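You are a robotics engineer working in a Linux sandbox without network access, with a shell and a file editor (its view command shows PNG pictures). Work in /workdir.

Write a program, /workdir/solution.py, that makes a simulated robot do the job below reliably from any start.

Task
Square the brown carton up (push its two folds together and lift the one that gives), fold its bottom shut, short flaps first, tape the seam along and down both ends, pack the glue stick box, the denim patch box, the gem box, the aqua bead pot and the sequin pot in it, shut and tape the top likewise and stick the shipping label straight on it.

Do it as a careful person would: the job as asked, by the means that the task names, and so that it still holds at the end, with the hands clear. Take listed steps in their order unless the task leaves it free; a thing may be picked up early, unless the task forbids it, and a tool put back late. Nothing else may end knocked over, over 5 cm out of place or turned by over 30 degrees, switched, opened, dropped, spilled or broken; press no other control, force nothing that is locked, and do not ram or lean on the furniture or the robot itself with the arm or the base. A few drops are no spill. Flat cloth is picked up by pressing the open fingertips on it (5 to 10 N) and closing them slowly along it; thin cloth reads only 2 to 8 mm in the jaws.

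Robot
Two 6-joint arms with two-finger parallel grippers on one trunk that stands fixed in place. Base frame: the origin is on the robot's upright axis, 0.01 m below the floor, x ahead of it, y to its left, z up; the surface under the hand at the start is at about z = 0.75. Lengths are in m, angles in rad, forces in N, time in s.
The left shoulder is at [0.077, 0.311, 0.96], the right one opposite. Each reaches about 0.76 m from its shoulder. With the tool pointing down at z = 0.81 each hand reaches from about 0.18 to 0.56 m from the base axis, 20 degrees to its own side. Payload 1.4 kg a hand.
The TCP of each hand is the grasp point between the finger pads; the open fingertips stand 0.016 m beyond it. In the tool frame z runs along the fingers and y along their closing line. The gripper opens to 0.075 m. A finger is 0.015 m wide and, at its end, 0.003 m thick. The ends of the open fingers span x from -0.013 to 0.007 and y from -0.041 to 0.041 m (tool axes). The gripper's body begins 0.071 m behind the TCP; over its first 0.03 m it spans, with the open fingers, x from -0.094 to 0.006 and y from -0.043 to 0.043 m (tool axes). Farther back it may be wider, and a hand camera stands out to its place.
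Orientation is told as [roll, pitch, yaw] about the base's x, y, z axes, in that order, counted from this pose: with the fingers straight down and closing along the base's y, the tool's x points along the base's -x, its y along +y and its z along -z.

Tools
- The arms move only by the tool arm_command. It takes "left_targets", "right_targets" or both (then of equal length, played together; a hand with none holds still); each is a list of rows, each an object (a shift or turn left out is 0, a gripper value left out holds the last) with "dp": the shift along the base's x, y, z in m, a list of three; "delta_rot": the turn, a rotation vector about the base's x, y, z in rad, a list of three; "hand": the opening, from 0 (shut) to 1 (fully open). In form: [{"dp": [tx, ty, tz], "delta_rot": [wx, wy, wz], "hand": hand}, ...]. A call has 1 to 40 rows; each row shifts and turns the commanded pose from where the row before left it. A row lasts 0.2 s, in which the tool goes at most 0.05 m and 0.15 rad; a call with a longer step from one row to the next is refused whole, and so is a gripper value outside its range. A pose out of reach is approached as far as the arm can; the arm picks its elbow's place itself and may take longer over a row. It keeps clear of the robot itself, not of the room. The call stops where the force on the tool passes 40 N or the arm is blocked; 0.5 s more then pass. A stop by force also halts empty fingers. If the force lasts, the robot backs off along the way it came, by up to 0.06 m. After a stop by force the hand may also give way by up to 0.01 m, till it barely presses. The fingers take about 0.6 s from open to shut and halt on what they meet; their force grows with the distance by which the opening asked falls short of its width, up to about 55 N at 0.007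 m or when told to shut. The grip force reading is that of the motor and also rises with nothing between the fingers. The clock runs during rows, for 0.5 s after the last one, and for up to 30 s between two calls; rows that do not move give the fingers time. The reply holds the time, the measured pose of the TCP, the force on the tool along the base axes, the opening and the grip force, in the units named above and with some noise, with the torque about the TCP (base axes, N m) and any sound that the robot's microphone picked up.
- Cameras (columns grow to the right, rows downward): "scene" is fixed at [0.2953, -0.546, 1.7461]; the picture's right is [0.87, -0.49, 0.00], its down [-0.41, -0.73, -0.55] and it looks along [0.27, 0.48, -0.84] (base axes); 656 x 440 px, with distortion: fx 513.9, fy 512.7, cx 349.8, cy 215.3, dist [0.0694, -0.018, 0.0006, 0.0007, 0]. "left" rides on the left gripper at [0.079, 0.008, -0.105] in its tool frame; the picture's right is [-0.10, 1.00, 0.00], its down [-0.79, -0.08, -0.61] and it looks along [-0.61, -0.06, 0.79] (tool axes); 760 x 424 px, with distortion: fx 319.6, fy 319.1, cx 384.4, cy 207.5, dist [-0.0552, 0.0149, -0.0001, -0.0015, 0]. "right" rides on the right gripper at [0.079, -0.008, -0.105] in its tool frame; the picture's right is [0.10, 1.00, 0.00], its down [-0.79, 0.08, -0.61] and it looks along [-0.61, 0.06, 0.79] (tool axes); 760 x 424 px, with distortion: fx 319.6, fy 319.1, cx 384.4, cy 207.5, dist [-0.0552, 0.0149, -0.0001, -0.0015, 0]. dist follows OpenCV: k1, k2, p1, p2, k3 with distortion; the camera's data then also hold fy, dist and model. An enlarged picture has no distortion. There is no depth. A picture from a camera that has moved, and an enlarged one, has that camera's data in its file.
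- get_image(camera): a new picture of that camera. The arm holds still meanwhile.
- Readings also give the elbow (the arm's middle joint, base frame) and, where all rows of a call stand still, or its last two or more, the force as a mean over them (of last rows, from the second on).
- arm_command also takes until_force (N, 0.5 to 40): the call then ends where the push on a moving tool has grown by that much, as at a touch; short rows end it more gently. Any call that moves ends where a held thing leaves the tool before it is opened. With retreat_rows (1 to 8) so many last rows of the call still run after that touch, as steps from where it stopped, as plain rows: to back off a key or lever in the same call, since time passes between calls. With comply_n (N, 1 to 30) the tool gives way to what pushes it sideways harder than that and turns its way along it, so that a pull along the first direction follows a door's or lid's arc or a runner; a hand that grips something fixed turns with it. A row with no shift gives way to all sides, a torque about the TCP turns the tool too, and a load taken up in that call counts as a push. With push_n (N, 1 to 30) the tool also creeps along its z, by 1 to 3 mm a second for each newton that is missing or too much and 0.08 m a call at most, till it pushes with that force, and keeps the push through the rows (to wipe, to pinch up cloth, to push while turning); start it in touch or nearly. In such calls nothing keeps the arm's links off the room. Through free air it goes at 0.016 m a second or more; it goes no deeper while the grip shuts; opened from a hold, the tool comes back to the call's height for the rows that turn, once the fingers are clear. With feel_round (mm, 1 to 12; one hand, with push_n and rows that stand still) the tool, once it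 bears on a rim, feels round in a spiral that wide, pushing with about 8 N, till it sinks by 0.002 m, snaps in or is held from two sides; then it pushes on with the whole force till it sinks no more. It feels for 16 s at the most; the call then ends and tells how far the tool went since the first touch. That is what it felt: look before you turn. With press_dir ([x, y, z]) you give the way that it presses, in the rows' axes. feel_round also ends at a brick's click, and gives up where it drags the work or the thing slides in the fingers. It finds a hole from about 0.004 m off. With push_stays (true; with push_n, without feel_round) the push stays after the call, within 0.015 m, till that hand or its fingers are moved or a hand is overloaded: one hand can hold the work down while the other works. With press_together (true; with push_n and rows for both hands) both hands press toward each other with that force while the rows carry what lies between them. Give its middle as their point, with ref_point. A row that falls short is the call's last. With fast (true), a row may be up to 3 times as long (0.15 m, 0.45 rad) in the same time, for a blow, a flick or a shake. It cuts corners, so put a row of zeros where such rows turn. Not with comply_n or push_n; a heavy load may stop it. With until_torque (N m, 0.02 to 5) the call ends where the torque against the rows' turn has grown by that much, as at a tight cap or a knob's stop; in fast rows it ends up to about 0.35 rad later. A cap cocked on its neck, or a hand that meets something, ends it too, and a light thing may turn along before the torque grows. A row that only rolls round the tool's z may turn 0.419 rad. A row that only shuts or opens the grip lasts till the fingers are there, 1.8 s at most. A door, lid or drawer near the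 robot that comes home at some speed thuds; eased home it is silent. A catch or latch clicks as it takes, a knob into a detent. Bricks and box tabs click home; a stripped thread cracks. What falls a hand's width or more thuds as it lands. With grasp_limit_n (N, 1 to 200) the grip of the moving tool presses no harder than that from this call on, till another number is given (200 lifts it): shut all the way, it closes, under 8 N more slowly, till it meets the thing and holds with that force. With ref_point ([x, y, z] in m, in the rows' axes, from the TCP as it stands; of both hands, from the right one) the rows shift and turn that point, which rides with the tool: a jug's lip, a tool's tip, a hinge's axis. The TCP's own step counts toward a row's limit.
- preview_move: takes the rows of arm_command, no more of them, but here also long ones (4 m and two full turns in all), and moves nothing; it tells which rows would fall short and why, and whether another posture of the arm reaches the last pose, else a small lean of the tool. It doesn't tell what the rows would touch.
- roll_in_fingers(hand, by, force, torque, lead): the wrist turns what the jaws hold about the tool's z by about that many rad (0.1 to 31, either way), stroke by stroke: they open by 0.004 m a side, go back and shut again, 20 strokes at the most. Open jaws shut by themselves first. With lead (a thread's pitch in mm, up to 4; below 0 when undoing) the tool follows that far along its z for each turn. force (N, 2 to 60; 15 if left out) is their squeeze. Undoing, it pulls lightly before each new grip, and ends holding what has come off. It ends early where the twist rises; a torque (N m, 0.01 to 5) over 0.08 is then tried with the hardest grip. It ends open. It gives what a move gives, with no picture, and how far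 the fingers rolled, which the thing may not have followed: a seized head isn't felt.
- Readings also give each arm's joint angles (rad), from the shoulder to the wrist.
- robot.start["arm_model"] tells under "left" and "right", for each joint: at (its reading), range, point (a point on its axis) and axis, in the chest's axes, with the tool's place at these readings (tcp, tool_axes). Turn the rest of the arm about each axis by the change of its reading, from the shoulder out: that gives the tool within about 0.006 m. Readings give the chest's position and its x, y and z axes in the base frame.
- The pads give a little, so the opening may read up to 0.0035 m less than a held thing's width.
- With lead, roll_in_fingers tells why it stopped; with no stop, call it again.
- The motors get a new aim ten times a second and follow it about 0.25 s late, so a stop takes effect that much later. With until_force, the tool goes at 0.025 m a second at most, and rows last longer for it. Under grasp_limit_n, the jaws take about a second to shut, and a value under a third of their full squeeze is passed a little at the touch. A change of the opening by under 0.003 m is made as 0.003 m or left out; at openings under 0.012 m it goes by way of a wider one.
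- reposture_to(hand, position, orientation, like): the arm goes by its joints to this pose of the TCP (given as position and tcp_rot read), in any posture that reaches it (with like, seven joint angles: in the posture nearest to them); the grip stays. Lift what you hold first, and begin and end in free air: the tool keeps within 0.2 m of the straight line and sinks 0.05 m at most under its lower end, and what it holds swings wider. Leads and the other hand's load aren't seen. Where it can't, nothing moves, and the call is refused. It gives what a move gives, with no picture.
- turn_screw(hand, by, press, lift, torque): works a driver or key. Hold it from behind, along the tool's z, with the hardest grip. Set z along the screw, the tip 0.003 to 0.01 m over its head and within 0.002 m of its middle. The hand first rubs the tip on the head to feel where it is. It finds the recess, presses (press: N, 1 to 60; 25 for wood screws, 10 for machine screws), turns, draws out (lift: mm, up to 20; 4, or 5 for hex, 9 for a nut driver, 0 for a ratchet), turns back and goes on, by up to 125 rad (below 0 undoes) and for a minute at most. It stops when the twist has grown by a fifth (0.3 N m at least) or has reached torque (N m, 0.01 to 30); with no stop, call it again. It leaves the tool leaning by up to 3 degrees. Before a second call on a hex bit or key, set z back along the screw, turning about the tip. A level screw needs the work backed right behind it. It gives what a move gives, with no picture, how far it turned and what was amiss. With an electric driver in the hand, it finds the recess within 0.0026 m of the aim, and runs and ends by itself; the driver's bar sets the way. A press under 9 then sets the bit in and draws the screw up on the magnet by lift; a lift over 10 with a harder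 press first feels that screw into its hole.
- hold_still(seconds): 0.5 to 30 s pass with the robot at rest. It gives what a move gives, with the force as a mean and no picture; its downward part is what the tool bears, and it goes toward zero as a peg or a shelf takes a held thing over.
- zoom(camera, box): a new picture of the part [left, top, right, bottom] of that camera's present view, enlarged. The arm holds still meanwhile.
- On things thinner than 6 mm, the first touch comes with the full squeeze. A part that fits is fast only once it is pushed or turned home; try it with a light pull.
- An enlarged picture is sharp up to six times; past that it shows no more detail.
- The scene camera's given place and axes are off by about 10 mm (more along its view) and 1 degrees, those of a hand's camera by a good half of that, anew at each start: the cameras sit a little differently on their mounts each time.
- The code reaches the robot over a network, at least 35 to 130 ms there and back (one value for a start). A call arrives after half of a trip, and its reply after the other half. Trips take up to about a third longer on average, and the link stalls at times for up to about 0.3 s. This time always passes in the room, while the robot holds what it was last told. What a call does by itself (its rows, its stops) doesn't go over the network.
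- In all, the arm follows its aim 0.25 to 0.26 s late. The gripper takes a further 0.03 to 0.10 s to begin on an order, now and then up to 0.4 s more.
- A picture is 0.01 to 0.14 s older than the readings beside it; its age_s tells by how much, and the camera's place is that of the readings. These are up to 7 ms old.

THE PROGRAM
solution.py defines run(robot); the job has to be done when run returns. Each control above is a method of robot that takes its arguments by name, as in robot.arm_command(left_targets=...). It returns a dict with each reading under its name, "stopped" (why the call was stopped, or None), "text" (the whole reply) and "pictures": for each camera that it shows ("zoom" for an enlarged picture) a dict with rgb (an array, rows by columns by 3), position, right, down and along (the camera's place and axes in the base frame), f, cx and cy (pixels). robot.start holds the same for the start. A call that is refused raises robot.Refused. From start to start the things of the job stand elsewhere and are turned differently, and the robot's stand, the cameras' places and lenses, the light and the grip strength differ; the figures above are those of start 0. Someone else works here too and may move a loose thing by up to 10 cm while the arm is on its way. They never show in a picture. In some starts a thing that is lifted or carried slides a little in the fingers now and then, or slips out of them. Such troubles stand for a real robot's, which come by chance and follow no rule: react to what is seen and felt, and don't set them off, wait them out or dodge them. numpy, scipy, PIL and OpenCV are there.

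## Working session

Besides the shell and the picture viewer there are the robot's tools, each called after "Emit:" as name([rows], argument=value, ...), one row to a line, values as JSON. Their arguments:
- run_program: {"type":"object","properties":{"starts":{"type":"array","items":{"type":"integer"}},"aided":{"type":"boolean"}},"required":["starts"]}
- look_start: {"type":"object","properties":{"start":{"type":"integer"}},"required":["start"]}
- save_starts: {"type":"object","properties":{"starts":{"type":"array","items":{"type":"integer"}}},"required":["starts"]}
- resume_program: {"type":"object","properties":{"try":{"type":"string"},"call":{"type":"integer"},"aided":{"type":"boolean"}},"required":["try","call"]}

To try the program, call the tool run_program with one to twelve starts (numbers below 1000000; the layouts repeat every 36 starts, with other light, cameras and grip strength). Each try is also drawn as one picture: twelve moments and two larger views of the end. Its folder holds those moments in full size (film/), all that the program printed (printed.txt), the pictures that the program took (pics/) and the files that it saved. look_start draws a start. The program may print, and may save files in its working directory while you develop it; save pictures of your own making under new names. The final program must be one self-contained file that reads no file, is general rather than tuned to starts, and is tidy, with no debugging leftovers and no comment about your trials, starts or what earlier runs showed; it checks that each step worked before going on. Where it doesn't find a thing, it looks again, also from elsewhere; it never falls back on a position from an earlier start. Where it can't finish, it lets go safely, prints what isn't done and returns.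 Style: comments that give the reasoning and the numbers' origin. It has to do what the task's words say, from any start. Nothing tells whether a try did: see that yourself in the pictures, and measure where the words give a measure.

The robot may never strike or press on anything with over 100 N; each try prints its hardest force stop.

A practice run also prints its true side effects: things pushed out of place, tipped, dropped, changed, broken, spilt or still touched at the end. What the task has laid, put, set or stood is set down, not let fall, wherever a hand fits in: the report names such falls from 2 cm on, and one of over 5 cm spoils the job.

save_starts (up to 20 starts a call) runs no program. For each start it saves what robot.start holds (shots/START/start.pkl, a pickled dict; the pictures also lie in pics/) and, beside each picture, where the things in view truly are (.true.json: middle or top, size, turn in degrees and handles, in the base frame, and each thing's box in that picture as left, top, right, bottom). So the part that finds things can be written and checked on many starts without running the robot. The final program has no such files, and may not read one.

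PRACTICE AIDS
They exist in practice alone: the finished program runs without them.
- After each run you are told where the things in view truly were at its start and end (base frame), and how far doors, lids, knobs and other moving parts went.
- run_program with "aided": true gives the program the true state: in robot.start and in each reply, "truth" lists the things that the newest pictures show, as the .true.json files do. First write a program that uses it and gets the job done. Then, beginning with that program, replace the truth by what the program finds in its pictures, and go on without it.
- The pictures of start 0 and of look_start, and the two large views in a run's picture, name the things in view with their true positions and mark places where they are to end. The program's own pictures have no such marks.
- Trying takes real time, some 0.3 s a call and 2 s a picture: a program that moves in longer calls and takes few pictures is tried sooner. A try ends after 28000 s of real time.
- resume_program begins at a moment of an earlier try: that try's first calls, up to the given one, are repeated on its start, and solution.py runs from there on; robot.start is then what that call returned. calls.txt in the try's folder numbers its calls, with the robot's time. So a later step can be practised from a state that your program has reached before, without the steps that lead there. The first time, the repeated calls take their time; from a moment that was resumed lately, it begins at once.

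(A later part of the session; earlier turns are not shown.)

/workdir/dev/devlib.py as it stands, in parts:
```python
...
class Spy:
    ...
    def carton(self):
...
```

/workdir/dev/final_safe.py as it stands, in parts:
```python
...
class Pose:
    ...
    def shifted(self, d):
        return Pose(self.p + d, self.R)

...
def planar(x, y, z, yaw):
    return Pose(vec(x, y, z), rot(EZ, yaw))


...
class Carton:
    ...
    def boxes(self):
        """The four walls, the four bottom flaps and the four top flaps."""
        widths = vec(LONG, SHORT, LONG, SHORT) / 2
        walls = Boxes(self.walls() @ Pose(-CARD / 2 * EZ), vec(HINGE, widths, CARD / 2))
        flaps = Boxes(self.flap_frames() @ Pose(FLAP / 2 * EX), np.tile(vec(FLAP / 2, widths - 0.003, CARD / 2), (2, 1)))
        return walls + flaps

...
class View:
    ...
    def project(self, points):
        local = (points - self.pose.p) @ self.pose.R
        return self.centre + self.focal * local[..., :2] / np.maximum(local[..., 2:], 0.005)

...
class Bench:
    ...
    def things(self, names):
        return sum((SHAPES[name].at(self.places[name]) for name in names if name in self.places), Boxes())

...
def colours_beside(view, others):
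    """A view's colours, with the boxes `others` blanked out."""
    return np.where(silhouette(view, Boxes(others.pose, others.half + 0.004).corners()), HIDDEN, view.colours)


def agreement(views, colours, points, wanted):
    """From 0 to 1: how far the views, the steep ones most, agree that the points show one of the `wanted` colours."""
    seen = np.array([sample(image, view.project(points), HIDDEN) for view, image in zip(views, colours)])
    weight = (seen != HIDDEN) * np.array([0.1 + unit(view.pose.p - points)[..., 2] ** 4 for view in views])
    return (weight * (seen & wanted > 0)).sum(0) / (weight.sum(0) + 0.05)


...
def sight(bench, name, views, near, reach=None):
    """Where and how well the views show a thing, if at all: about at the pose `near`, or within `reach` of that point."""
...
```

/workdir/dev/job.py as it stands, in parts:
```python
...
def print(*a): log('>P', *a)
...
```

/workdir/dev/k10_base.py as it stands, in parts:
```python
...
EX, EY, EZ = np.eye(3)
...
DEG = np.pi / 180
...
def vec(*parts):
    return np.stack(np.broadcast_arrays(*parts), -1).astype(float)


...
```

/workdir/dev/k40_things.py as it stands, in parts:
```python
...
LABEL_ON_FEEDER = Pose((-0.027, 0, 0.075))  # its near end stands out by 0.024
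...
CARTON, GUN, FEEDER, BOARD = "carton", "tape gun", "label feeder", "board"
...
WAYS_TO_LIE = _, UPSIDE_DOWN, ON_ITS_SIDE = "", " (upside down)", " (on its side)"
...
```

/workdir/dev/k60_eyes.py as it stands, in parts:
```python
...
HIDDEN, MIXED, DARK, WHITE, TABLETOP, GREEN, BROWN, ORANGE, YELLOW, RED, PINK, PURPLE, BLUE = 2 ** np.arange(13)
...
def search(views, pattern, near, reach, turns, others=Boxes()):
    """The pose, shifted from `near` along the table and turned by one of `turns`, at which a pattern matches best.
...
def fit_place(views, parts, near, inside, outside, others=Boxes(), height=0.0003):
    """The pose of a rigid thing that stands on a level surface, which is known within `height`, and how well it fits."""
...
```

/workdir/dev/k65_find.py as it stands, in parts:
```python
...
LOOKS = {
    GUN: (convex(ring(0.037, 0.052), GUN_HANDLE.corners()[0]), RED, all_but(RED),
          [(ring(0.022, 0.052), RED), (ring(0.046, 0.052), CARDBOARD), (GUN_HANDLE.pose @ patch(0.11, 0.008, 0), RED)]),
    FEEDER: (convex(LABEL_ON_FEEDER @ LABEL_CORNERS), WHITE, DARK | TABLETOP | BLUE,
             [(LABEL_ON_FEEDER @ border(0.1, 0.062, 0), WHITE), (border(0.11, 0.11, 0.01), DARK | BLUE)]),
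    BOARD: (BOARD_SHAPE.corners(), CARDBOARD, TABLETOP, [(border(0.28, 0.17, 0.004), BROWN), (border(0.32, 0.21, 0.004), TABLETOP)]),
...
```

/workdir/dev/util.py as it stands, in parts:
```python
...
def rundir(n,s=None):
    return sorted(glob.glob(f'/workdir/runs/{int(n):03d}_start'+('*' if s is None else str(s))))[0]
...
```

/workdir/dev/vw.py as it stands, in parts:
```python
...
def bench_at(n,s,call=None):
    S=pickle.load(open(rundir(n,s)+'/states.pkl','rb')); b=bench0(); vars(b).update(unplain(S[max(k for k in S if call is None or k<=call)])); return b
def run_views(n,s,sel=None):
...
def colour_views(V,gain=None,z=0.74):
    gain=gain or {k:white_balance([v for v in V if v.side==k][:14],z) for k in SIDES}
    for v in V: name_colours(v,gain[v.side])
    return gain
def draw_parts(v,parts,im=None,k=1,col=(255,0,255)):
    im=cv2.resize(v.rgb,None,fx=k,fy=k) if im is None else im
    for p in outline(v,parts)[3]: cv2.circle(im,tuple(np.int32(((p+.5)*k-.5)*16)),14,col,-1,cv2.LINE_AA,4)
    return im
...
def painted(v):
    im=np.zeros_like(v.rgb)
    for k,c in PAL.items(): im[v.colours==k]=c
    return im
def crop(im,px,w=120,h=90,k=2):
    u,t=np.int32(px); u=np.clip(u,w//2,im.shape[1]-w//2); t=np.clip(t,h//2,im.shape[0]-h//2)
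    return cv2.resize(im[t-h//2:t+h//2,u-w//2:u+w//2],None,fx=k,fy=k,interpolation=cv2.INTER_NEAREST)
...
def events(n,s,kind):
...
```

View /workdir/dev/m.png

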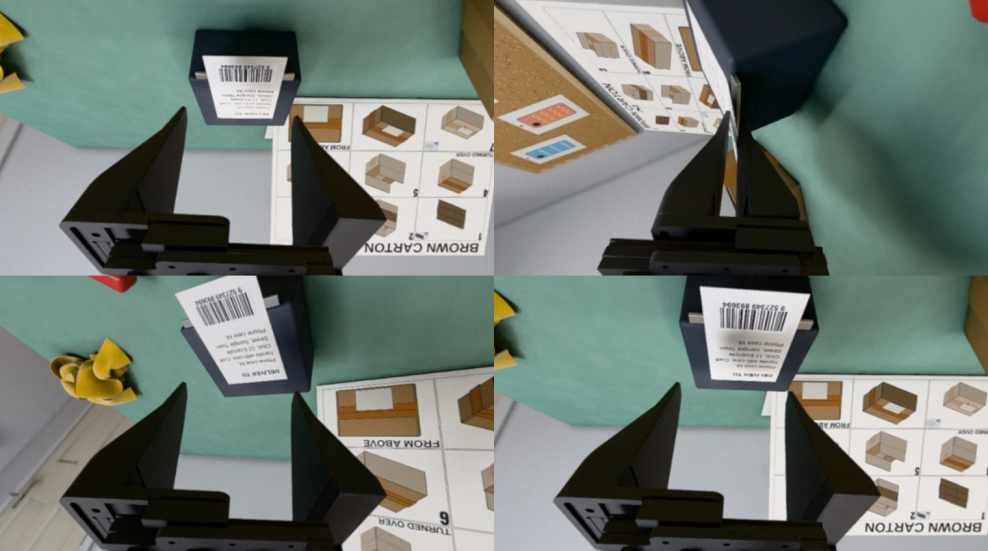

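```bash
cd /workdir && sed -n 135,166p dev/k60_eyes.py; cat > /tmp/a.py <<'EOF'
exec(open('/workdir/dev/vw.py').read())
b=bench_at(70,63,916); V=run_views(70,63,lambda x:x['n'] in(925,928,931,976,979,982)); colour_views(V,b.gains); print(b.off,b.table,b.gains)
p0=b.places[FEEDER]; p,q=fit_place(V[:3],LOOKS[FEEDER][0],p0,*LOOKS[FEEDER][1:3],height=0.004); print(p0.p,p.p,q)
print(sight(b,FEEDER,V[3:],p.p,0.2))
pl=search(V[3:],LOOKS[FEEDER][3],planar(*p.p[:2],b.table+0.004,0),0.2,np.arange(-180,180,10)*DEG,b.carton.boxes()); print(pl.p,pl.yaw/DEG)
im=[crop(draw_parts(v,(p if i<3 else pl)@LOOKS[FEEDER][0],painted(v)),v.project(p@LABEL_ON_FEEDER.p),260,220,1) for i,v in enumerate(V)]
cv2.imwrite('/workdir/dev/m.png',np.hstack(im)[...,::-1])
EOF
python3 /tmp/a.py
```

```text
            weighted = slope.T * 0.1 / (1 + ((miss - slope @ step) / tolerance) ** 2) ** 2
            step = np.linalg.solve(weighted @ slope + np.eye(len(x)), weighted @ miss - x / spread)
        x = x + step * spread
    return x, (np.abs(miss - slope @ step) < 3).sum() / (len(miss) + 10)


def fit_place(views, parts, near, inside, outside, others=Boxes(), height=0.0003):
    """The pose of a rigid thing that stands on a level surface, which is known within `height`, and how well it fits."""
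    def place(x):
        return near.shifted(x[:3]).turned(x[3] * EZ)

    x, quality = fit_outline(views, lambda x: place(x) @ parts, (0.02, 0.02, height, 0.2), inside, outside, others)
    return place(x), quality


def ring(radius, z):
    angles = np.arange(24) * 15 * DEG
    return vec(radius * np.cos(angles), radius * np.sin(angles), np.reshape(z, (-1, 1))).reshape(-1, 3)


def border(long, wide, z):
    square = ring(1, 0)[:, :2]
    return vec(*(square / np.abs(square).max(1, keepdims=True) * (long / 2, wide / 2)).T, z)


def patch(long, wide, z):
    return vec(*grid(np.linspace(-long, long, 9) / 2, np.linspace(-wide, wide, 7) / 2), z)


def convex(*parts):
    """Convex parts, with their corners repeated so that all have equally many."""
    return np.array([np.resize(part, (max(map(len, parts)), 3)) for part in parts])
[-0.013 -0.003  0.002] 0.7370801832750664 {'left': array([0.992, 0.982, 0.969]), 'right': array([1.078, 1.046, 1.014])}
[ 0.597 -0.397  0.737] [ 0.605 -0.402  0.733] 0.7818181818181819
(None, 0)
[ 0.6   -0.382  0.741] 10.0
```

View /workdir/dev/m.png

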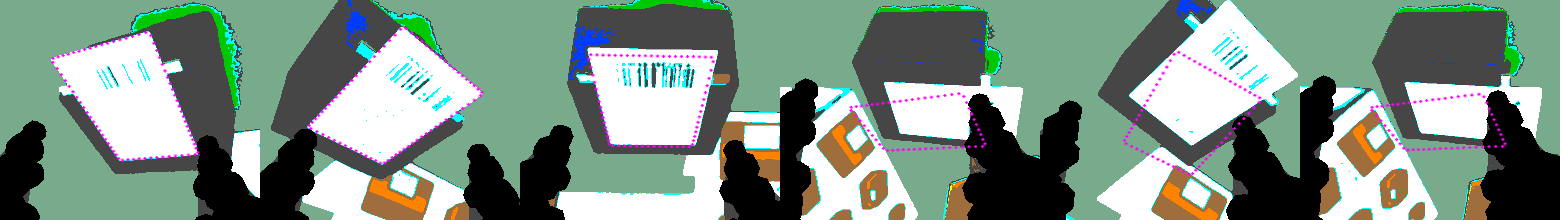

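```bash
cd /workdir && cat dev/k85_pack.py; grep -n "locate\|^>P\|^- pack\|has_moved" runs/070_start69/log.txt | sed -n '/aqua/,$p' | cut -d: -f2- | cut -c1-130 | head -40; grep -B8 "hard to reach" runs/070_start68/log.txt | grep -v '^#' | cut -c1-130
```

```text
# ----------------------------------------------------------------------------
# Packing
# ----------------------------------------------------------------------------
ITEM_GRIP = 12.0
# Two rows along the carton. The fingers' roots leave no room to set anything nearer to a long wall.
SLOTS = {"aqua bead pot": (-0.087, -0.034), "gem box": (-0.074, 0.036), "sequin pot": (-0.03, -0.034),
         "glue stick box": (0.03, 0.037), "denim patch box": (0.056, -0.033)}


def carton_floor(bench):
    return Pose(vec(*bench.carton.lid.p[:2], bench.table + 2 * CARD), bench.carton.lid.R)


def opening_for(name):
    return min(ITEM_SIZES[name][1] + 0.026, FULL_OPENING)


def slanted(grips, angles, opening):
    """The jaws may close at a slant, since the thing rights itself; the lower fingertip has to stay over the ground."""
    return grips.turned(angles[:, None] * EX).shifted(np.outer(np.maximum(TIP[2] + 0.002 + opening / 2 * np.abs(angles) - grips.p[:, 2], 0), EZ))


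def item_grips(bench, name, steepest, choices):
    """Ways to pick a thing up, each with each of some other `choices`: the hand's pose, the grip, its lean, the choice and the cost."""
    long, wide, high = ITEM_SIZES[name]
    turn, lean, slant, along, choice = grid(
        np.arange(0, 360, 20 if long == wide else 180) * DEG, np.arange(-20, steepest + 1, 5) * DEG,
        np.linspace(-1, 1, 7) * (12 if "pot" in name else 18) * DEG, [0] if "pot" in name else np.linspace(-1, 1, 7) * (long / 2 - 0.014), choices)
    grips = Pose(vec(along, 0, max(0.02, high - 0.012)), down(0, lean))
    picks = bench.places[name] @ planar(0, 0, 0, turn) @ slanted(grips, slant, opening_for(name))
    return picks, grips, lean, choice, (slant / 0.2) ** 2 + (along / 0.04) ** 2 + lean**2


def plan_packing(bench, name):
    wide, (x, y), floor = ITEM_SIZES[name][1], SLOTS[ITEM_OF[name]], carton_floor(bench)
    pick, grip, lean, inward, cost = item_grips(bench, name, 40, vec(3, 8, 13) * DEG)
    put = floor @ planar(x, y, 0, np.pi) @ slanted(grip, -np.sign(y) * inward, wide)
    # On the way in, hand and camera keep to the middle; up there the arm reaches only with a leaning hand, the more so the farther off.
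    root = floor.inv() @ ARM_ROOT[LEFT]
    least, aside = np.interp(length(root[:2]), (0.46, 0.57), (0.3, 0.7)), 0.6 * unit(root)[1]
    entry = [floor @ Pose(vec(-0.09 * np.sin(a), -0.07 * b, z), down(np.pi, a, b))
             for a, b, z in ((np.maximum(lean, least + 0.3), aside, 0.215), (np.maximum(lean, least), 0.6 * aside, 0.11))]
    strokes = stacked([pick.shifted(0.05 * EZ), pick, *entry, put.shifted(0.04 * EZ), put], 1)
    score, plan = bench.weigh({LEFT: (strokes, cost + (inward / 0.25) ** 2)}, {LEFT: [opening_for(name) - 0.01] * 2 + [wide - 0.01] * 4},
                              touched=(CARTON, name, BOARD), alone=True)
    return score, (plan,)


def plan_fetching(bench, name):
    """Scored plan for moving a thing to a free place within easy reach, wholly on the board or wholly off it."""
    x, y, yaw = grid(np.arange(0.3, 0.55, 0.015), np.arange(0.1, 0.55, 0.015), np.arange(-60, 91, 30) * DEG)
    points = planar(x, y, bench.table, yaw)[:, None] @ border(*ITEM_SIZES[name][:2], 0)
    off_board = bench.things([BOARD]).distance(points)
    on_board = off_board.max(1) < 0.001
    places = planar(x, y, bench.table + BOARD_HEIGHT * on_board, yaw)
    costs = (((x - 0.42) / 0.08) ** 2 + ((y - 0.36) / 0.2) ** 2 + 0.2 * yaw**2 + crowding(bench.without(name).without(BOARD), points, 0.04)
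             + excess(bench.carton.boxes().distance(points).min(1), 0.12, -0.03) + footing(bench, places.p + 0.03 * EX))
    place = places[np.where(on_board | (off_board.min(1) > 0.025), costs, np.inf).argmin()]
    pick, grip, _, turn, cost = item_grips(bench, name, 60, (0, np.pi))
    put = place @ planar(0, 0, 0, turn) @ grip
    strokes = stacked([pick.shifted(0.05 * EZ), pick, put.shifted(0.05 * EZ), put], 1)
    score, plan = bench.weigh({LEFT: (strokes, cost)}, {LEFT: opening_for(name) - 0.01}, touched=(name, BOARD), alone=True)
    return score, (plan, place)


def rate_putting(bench, name):
    """How well a thing would go in, if it lay within easy reach."""
    return plan_packing(bench.supposing(places={name: planar(0.42, 0.38, bench.table + 0.05, np.pi / 2)}), name)[0]


def rate_packing(bench):
    return plan_bend(bench, bench.carton.left_to_right(SHORT_WALLS), OUTWARD)[0] + sum(rate_putting(bench, item) for item in ITEMS) / 2


def packing_wish(x, y, yaw):
    return ((x - 0.42) / 0.05) ** 2 + (y / 0.08) ** 2 + ((yaw - 40) / 30) ** 2


def move_item(bench, name, what, make_plan):
    """Take a thing and set it down as the plan says, and go back the way that the hand came. Returns the plan's details."""
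    arms, wide = bench.arms, ITEM_SIZES[name][1]
    plan, *details = approach(bench, name, f"{what} the {name}", lambda: [make_plan(bench, name)], opening_for(name))
    stroke = plan[LEFT]
    bench.take(LEFT, name, stroke[1], wide - 0.001, ITEM_GRIP)
    bench.travel({LEFT: stroke[2]})
    arms.move({LEFT: stroke[2:-1]}, speed=0.06)
    arms.settle(LEFT, tolerance=0.003, tries=2)
    arms.move({LEFT: stroke[-1]}, speed=0.04)
    bench.check_hold(LEFT)
    require(arms.pose(LEFT).p[2] - stroke[-1].p[2] < 0.045, f"the {name} did not go down")
    bench.forget_hold(LEFT)
    arms.jaws({LEFT: wide + 0.008})
    arms.move({LEFT: stroke[-2:1:-1]}, speed=0.08)
    return details


def draw_nearer(bench, name):
    """Hook the shut fingertips behind a thing that is too far to grip, and pull it toward the left arm."""
    def plans():
        place, (long, wide, high) = bench.places[name], ITEM_SIZES[name]
        out = unit((place.p - ARM_ROOT[LEFT]) * (1, 1, 0))
        out = out if long == wide else place.R[:, 1] * np.sign(place.R[:, 1] @ out)
        tips = place.p + np.outer(wide / 2 + vec(0.025, 0.025, -0.085, -0.075), out) + np.outer(0.009 + vec(0.05, 0, 0, 0.05), EZ)
        cost = tilt(ATTITUDES) ** 2 + 2 * dot(ATTITUDES[..., 0], out) ** 2 + excess(overhang(ATTITUDES, -out), 0.55, 0.2)
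        score, plan = bench.weigh({LEFT: (Pose(tips, ATTITUDES[:, None]) @ Pose(-TIP), cost)}, {LEFT: 0}, touched=(name, BOARD), alone=True)
        return [(score, (plan,))]

    stroke = approach(bench, name, f"reach the {name}", plans, 0)[0][LEFT]
    bench.arms.settle(LEFT)
    for pose in stroke[1:]:
        bench.arms.move({LEFT: pose}, speed=0.04)
    find(bench, name, stroke[2].p)


def pack_item(bench, name):
    """Where the thing is hard to get at, the carton is first carried away from it or the thing is brought nearer."""
    def awkwardness():
        return plan_packing(bench, name)[0] - rate_putting(bench, name)

    if bench.carton.boxes().distance(bench.places[name].p) < 0.12 and awkwardness() > 4:
        bring_carton(bench, TOP, lambda there: plan_packing(there, name)[0] + rate_packing(there), packing_wish)
    if awkwardness() > 4 and plan_fetching(bench, name)[0] > 4:
        draw_nearer(bench, name)
    if awkwardness() > max(plan_fetching(bench, name)[0] + 1, 3):
        bench.places[name], = move_item(bench, name, "fetch", plan_fetching)
    move_item(bench, name, "pack", plan_packing)
    bench.packed.add(ITEM_OF[name])
    find_carton(bench)


def shown_inside(bench, items):
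    """Those of the items that show in the carton: by their colour or, the upright pots in the order given, by a lid."""
    floor, cell = carton_floor(bench), 0.004
    view, = bench.look(floor.p, {RIGHT: EZ}, 0.36)
    seen = sample(view.colours, view.project(floor @ vec(np.arange(-LONG / 2, LONG / 2, cell)[:, None], np.arange(-SHORT / 2, SHORT / 2, cell), 0.03)), HIDDEN)
    coloured = {item: ndimage.binary_opening(seen & colour > 0, np.ones((2, 2))) for item, colour in ITEM_COLOURS.items()}
    boxes = np.any([cv2.morphologyEx(np.uint8(mask), cv2.MORPH_CLOSE, np.ones((13, 13))) for mask in coloured.values()], 0)
    lids = ndimage.binary_opening((seen & (WHITE | MIXED) > 0) & ~boxes, np.ones((3, 3))).sum() * cell**2 / (np.pi * 0.024**2)
    shown = [item for item in items if coloured[item].sum() > 15]
    return shown + [item for item in items if "pot" in item and item not in shown][:int(lids + 0.7)]


def take_stock(bench):
    """Look into the carton, and on the table for whatever is neither there nor in a known place."""
    gone = sorted(set(ITEMS) - set(map(ITEM_OF.get, bench.places)), key=lambda item: item not in bench.packed)
    inside, near = shown_inside(bench, gone), bench.let_go_at
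    bench.packed.update(inside)
    for item in set(gone) - set(inside):
        views = sum((look_about(bench, near, eyes, 0.6) for eyes in VIEWPOINTS), [])
        if locate(bench, [item + how for how in WAYS_TO_LIE], views, near, 0.5):
            bench.packed.discard(item)


def pack(bench):
    if not bench.packed:
        bring_carton(bench, TOP, rate_packing, packing_wish)
    if bench.carton.flaps[TOP, SHORT_WALLS].max() > -12 * DEG:
        # The hand with its camera is nearly as long as the carton, so the short flaps have to make way.
        bend_flaps(bench, [bench.carton.left_to_right(SHORT_WALLS)], OUTWARD)
    while waiting := [name for name in bench.places if name in ITEM_OF]:
        pack_item(bench, min(waiting, key=lambda name: plan_packing(bench, name)[0]))
    take_stock(bench)
    require(bench.packed == set(ITEMS), "not all things are in the carton")
- pack the aqua bead pot 1.0
- #613 locate aqua bead pot True [-2  4  0] 0
>P While packing: the aqua bead pot is no longer in the left hand.
> #656 locate aqua bead pot (upside down) True [ -90 -177   -8] 0 [0.464 0.315 0.749] 0
- pack the denim patch box 2.0
- #660 locate denim patch box True [0 2 0] 0
> #660 has_moved denim patch box
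- pack the denim patch box 2.0
- #664 locate denim patch box True [1 2 0] 0
- pack the aqua bead pot (upside down) 1.0
> #723 locate aqua bead pot (upside down) False [ -90 -177   -8] 0
> #727 locate aqua bead pot (upside down) False [ -90 -177   -8] 0
> #732 locate aqua bead pot (upside down) True [-180 -256   -8] 0
> #732 has_moved aqua bead pot (upside down)
>P While packing: the aqua bead pot (upside down) has got to where it is hard to reach.
- pack the aqua bead pot (upside down) 1.6
> #784 locate aqua bead pot (upside down) False [-180 -256   -8] 0
> #790 locate aqua bead pot (upside down) False [-180 -256   -8] 0
> #796 locate aqua bead pot (upside down) False [-180 -256   -8] 0
> #801 locate aqua bead pot (upside down) False [-180 -256   -8] 0
>P While packing: the aqua bead pot (upside down) can't be seen.
- pack the aqua bead pot (upside down) 1.6
> #819 locate aqua bead pot (upside down) False [-180 -256   -8] 0
> #825 locate aqua bead pot (upside down) False [-180 -256   -8] 0
> #831 locate aqua bead pot (upside down) False [-180 -256   -8] 0
> #836 locate aqua bead pot (upside down) False [-180 -256   -8] 0
>P While packing: the aqua bead pot (upside down) can't be seen.
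- pack the aqua bead pot (upside down) 1.6
> #854 locate aqua bead pot (upside down) False [-180 -256   -8] 0
> #860 locate aqua bead pot (upside down) False [-180 -256   -8] 0
> #866 locate aqua bead pot (upside down) False [-180 -256   -8] 0
> #871 locate aqua bead pot (upside down) False [-180 -256   -8] 0
>P While packing: the aqua bead pot (upside down) can't be seen.
- pack the aqua bead pot (upside down) 1.6
> #889 locate aqua bead pot (upside down) False [-180 -256   -8] 0
> #895 locate aqua bead pot (upside down) False [-180 -256   -8] 0
> #901 locate aqua bead pot (upside down) False [-180 -256   -8] 0
> #906 locate aqua bead pot (upside down) False [-180 -256   -8] 0
>P While packing: the aqua bead pot (upside down) can't be seen.
- pack the aqua bead pot (upside down) 1.6
> pack the glue stick box 4.0
-     left margin 0.09 z[ 0.3   0.05 -0.95] cam[ 0.18 -0.98  0.  ] -> z[-0.04 -0.04 -1.  ] cam[-0.69  0.72  0.  ]
- #712 locate glue stick box True [ 3 -3  0] -1
> #712 has_moved glue stick box
>P While packing: the glue stick box has got to where it is hard to reach.
```

```bash
cd /workdir && cat > /tmp/a.py <<'EOF'
exec(open('/workdir/dev/vw.py').read())
for e,load in events(70,69,'lost'):
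    b,V=load(); item=e['name']; ims=[v.rgb.copy() for v in V]
    for how,col in zip(WAYS_TO_LIE,((255,0,255),(255,0,0),(0,255,0),(0,0,255))):
        p,q=sight(b,item+how,V,b.let_go_at,0.5); print(how,None if p is None else np.round(p.p,3),round(q,2))
        if p is not None:
            for v,im in zip(V,ims): draw_parts(v,p@LOOKS[item+how][0],im,col=col)
    print(len(V),b.let_go_at,list(b.places))
    ims=(ims*2)[:6]
    cv2.imwrite('/workdir/dev/m.png',cv2.resize(np.vstack([np.hstack(ims[:3]),np.hstack(ims[3:6])]) if len(V)>3 else np.hstack(ims[:3]),None,fx=.7,fy=.7,interpolation=cv2.INTER_AREA)[...,::-1])
EOF
python3 /tmp/a.py; sed -n 100,112p dev/k40_things.py
```

```text
 None 0
 (upside down) [0.374 0.138 0.742] 0.5
 (on its side) None 0
6 [ 0.464 -0.034  0.964] ['label feeder', 'board', 'denim patch box', 'glue stick box', 'tape gun']
LABEL_ON_FEEDER = Pose((-0.027, 0, 0.075))  # its near end stands out by 0.024
FEEDER_SHAPE = Boxes.spanning((-0.06, 0.06, -0.059, 0.059, 0, 0.076), (-0.085, -0.06, -0.04, 0.04, 0.072, 0.076))
BOARD_HEIGHT = 0.008
BOARD_SHAPE = Boxes.spanning((-0.15, 0.15, -0.095, 0.095, 0, BOARD_HEIGHT))
CARTON, GUN, FEEDER, BOARD = "carton", "tape gun", "label feeder", "board"
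ITEMS = {"aqua bead pot": (0.048, 0.048, 0.038), "sequin pot": (0.048, 0.048, 0.038), "gem box": (0.07, 0.046, 0.026),
         "denim patch box": (0.1, 0.052, 0.022), "glue stick box": (0.11, 0.042, 0.024)}
# An item that has slipped from the hand may lie in another way, which is then part of its name.
WAYS_TO_LIE = _, UPSIDE_DOWN, ON_ITS_SIDE = "", " (upside down)", " (on its side)"
ITEM_OF = {item + how: item for item in ITEMS for how in WAYS_TO_LIE}
ITEM_SIZES = {item + how: (x, z, y) if how == ON_ITS_SIDE else (x, y, z) for item, (x, y, z) in ITEMS.items() for how in WAYS_TO_LIE}
SHAPES = {GUN: GUN_SHAPE, FEEDER: FEEDER_SHAPE, BOARD: BOARD_SHAPE,
          **{name: Boxes.spanning((-x / 2, x / 2, -y / 2, y / 2, 0, z)) for name, (x, y, z) in ITEM_SIZES.items()}}
```

View /workdir/dev/m.png

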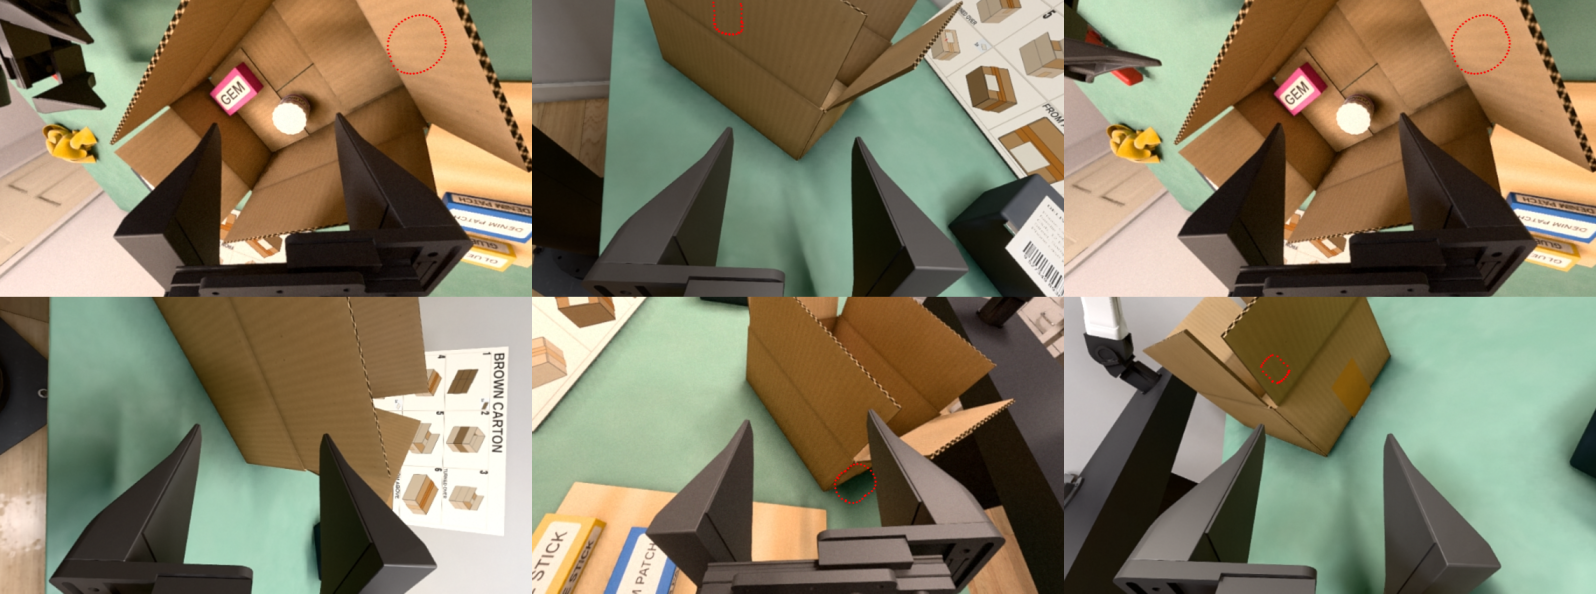

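```bash
cd /workdir && grep "locate\|^>P\|^> off" runs/070_start60/log.txt | head -24 | cut -c1-70 | tr '\n' ';'; cat > /tmp/a.py <<'EOF'
exec(open('/workdir/dev/vw.py').read())
S=sorted(pickle.load(open(rundir(70,60)+'/states.pkl','rb'))); b=bench_at(70,60,S[1]); V=run_views(70,60,lambda x:x['n']<80)[:28]; colour_views(V,b.gains); print(b.gains)
true=b.places[BOARD]; b.places={k:b.places[k] for k in (GUN,FEEDER)}
parts, inside, outside, pattern = LOOKS[BOARD]; others=b.carton.boxes()+b.things(b.places)
pl=search(V, pattern, planar(0.5,0, b.table + 0.004, 0), 0.7, np.arange(-180, 180, 10) * DEG, others); print(true.p,true.yaw/DEG,pl.p,pl.yaw/DEG,fit_place(V,parts,true,inside,outside,others)[1])
W=[V[i] for i in (2,4,6)]
cv2.imwrite('/workdir/dev/m.png',cv2.resize(np.vstack([np.hstack([v.rgb for v in W]),np.hstack([draw_parts(v,true@parts,painted(v)) for v in W])]),None,fx=.55,fy=.55,interpolation=cv2.INTER_AREA)[...,::-1])
EOF
python3 /tmp/a.py
```

```text
>P While finding the things: the board can't be seen.;>P While finding the things: the board can't be seen.;>P While finding the things: the board can't be seen.;> off [-6  1 -8] worst (np.int64(4), 'tape gun');- #513 locate tape gun True [4 0 0] 1;- #811 locate tape gun True [ 4 -2  0] 0;- #815 locate tape gun True [ 4 -2  0] 0;- #948 locate glue stick box True [0 0 0] 0;- #969 locate denim patch box True [ 0 -1  0] 0;> #994 locate gem box False [ 57 -26   0] 1;- #998 locate gem box True [0 1 0] 0;- #1003 locate gem box True [1 0 0] 1;- #1029 locate aqua bead pot True [-3 -3  0] 0;- #1054 locate sequin pot True [-2  4  0] 0;>P While folding the long top flaps: a long flap stayed up.;- #1435 locate tape gun True [ 4 -2  0] 0;- #1439 locate tape gun True [ 4 -2  0] 0;> #1585 locate tape gun True [-1 -6  0] 0;> #1589 locate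 tape gun True [-2 -6  0] 0;- #1604 locate tape gun True [ 5 -1  0] 0;{}Traceback (most recent call last):
  File "/tmp/a.py", line 3, in <module>
    true=b.places[BOARD]; b.places={k:b.places[k] for k in (GUN,FEEDER)}
         ~~~~~~~~^^^^^^^
KeyError: 'board'
```

View /workdir/dev/m.png

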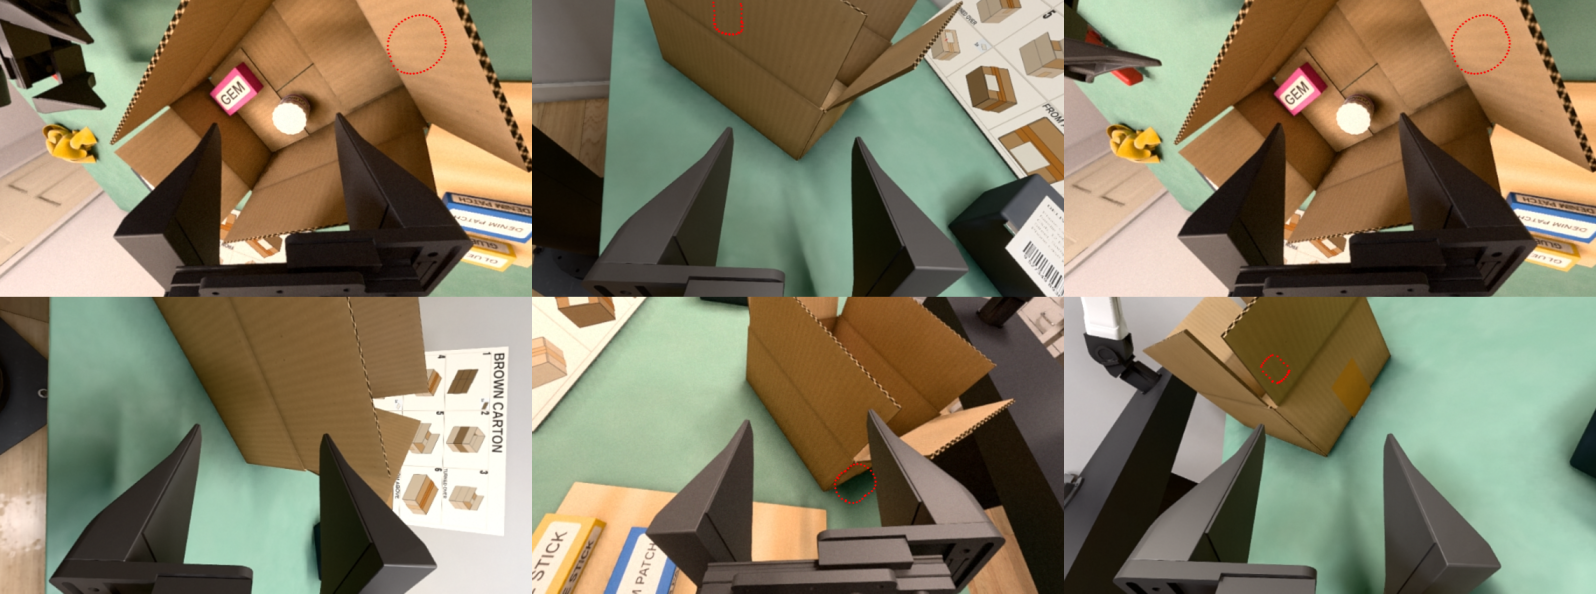

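```bash
cd /workdir && N=$(grep "STEP 1 " runs/070_start60/log.txt | sed -E 's/.*#([0-9]+).*/\1/'); echo $N; sed -i "s/b=bench_at(70,60,S\[1\])/b=bench_at(70,60,$N)/" /tmp/a.py; python3 /tmp/a.py
```

```text
508
{'left': array([0.874, 0.874, 0.826]), 'right': array([0.758, 0.825, 0.835])}
[0.502 0.263 0.737] 173.03240765406971 [0.565 0.25  0.741] 170.0 0.6307448494453248
```

View /workdir/dev/m.png

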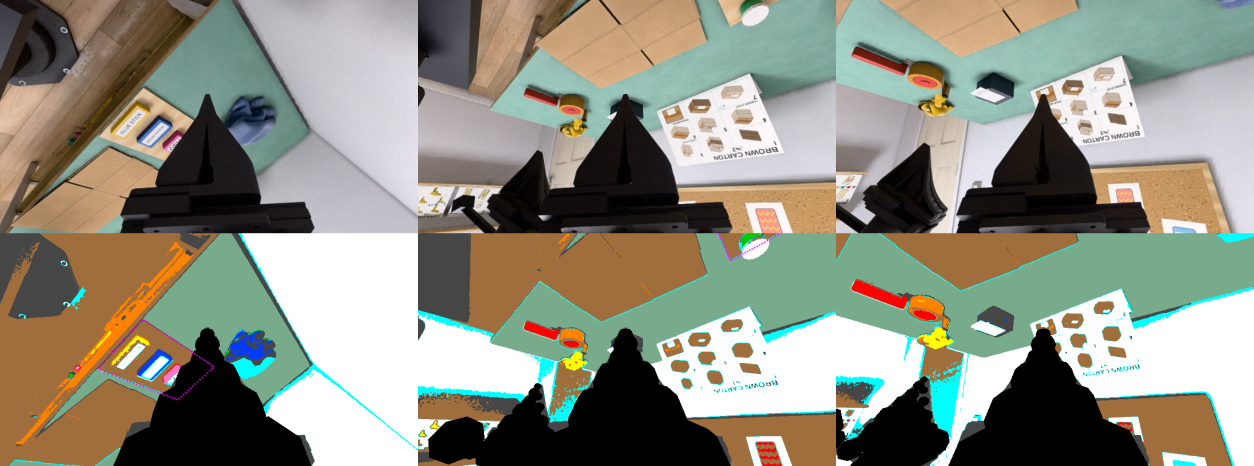

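```bash
cd /workdir && cat >> /tmp/a.py <<'EOF'
C=[colours_beside(v,others) for v in V]
for P in (true.shifted(0.004*EZ),pl):
    for pts,w in pattern: print(''.join(str(int(9.99*a)) for a in agreement(V,C,P@pts,w)),end=' ')
    print(fit_place(V,parts,P.shifted(-0.004*EZ),inside,outside,others)[1])
cells=vec(np.arange(0.75,0.25,-0.002)[:,None],np.arange(0.5,0.05,-0.002),b.table+0.004)
im=np.stack([agreement(V,C,cells,w) for w in (BROWN,TABLETOP,WHITE|MIXED)],-1)
cv2.imwrite('/workdir/dev/m.png',np.uint8(255*im)[...,::-1])
EOF
python3 /tmp/a.py | tail -2
```

```text
649887899810550389889975 000098767952632599998000 0.6307448494453248
999879785000000009898999 000588989999999855889900 0.401593625498008
```

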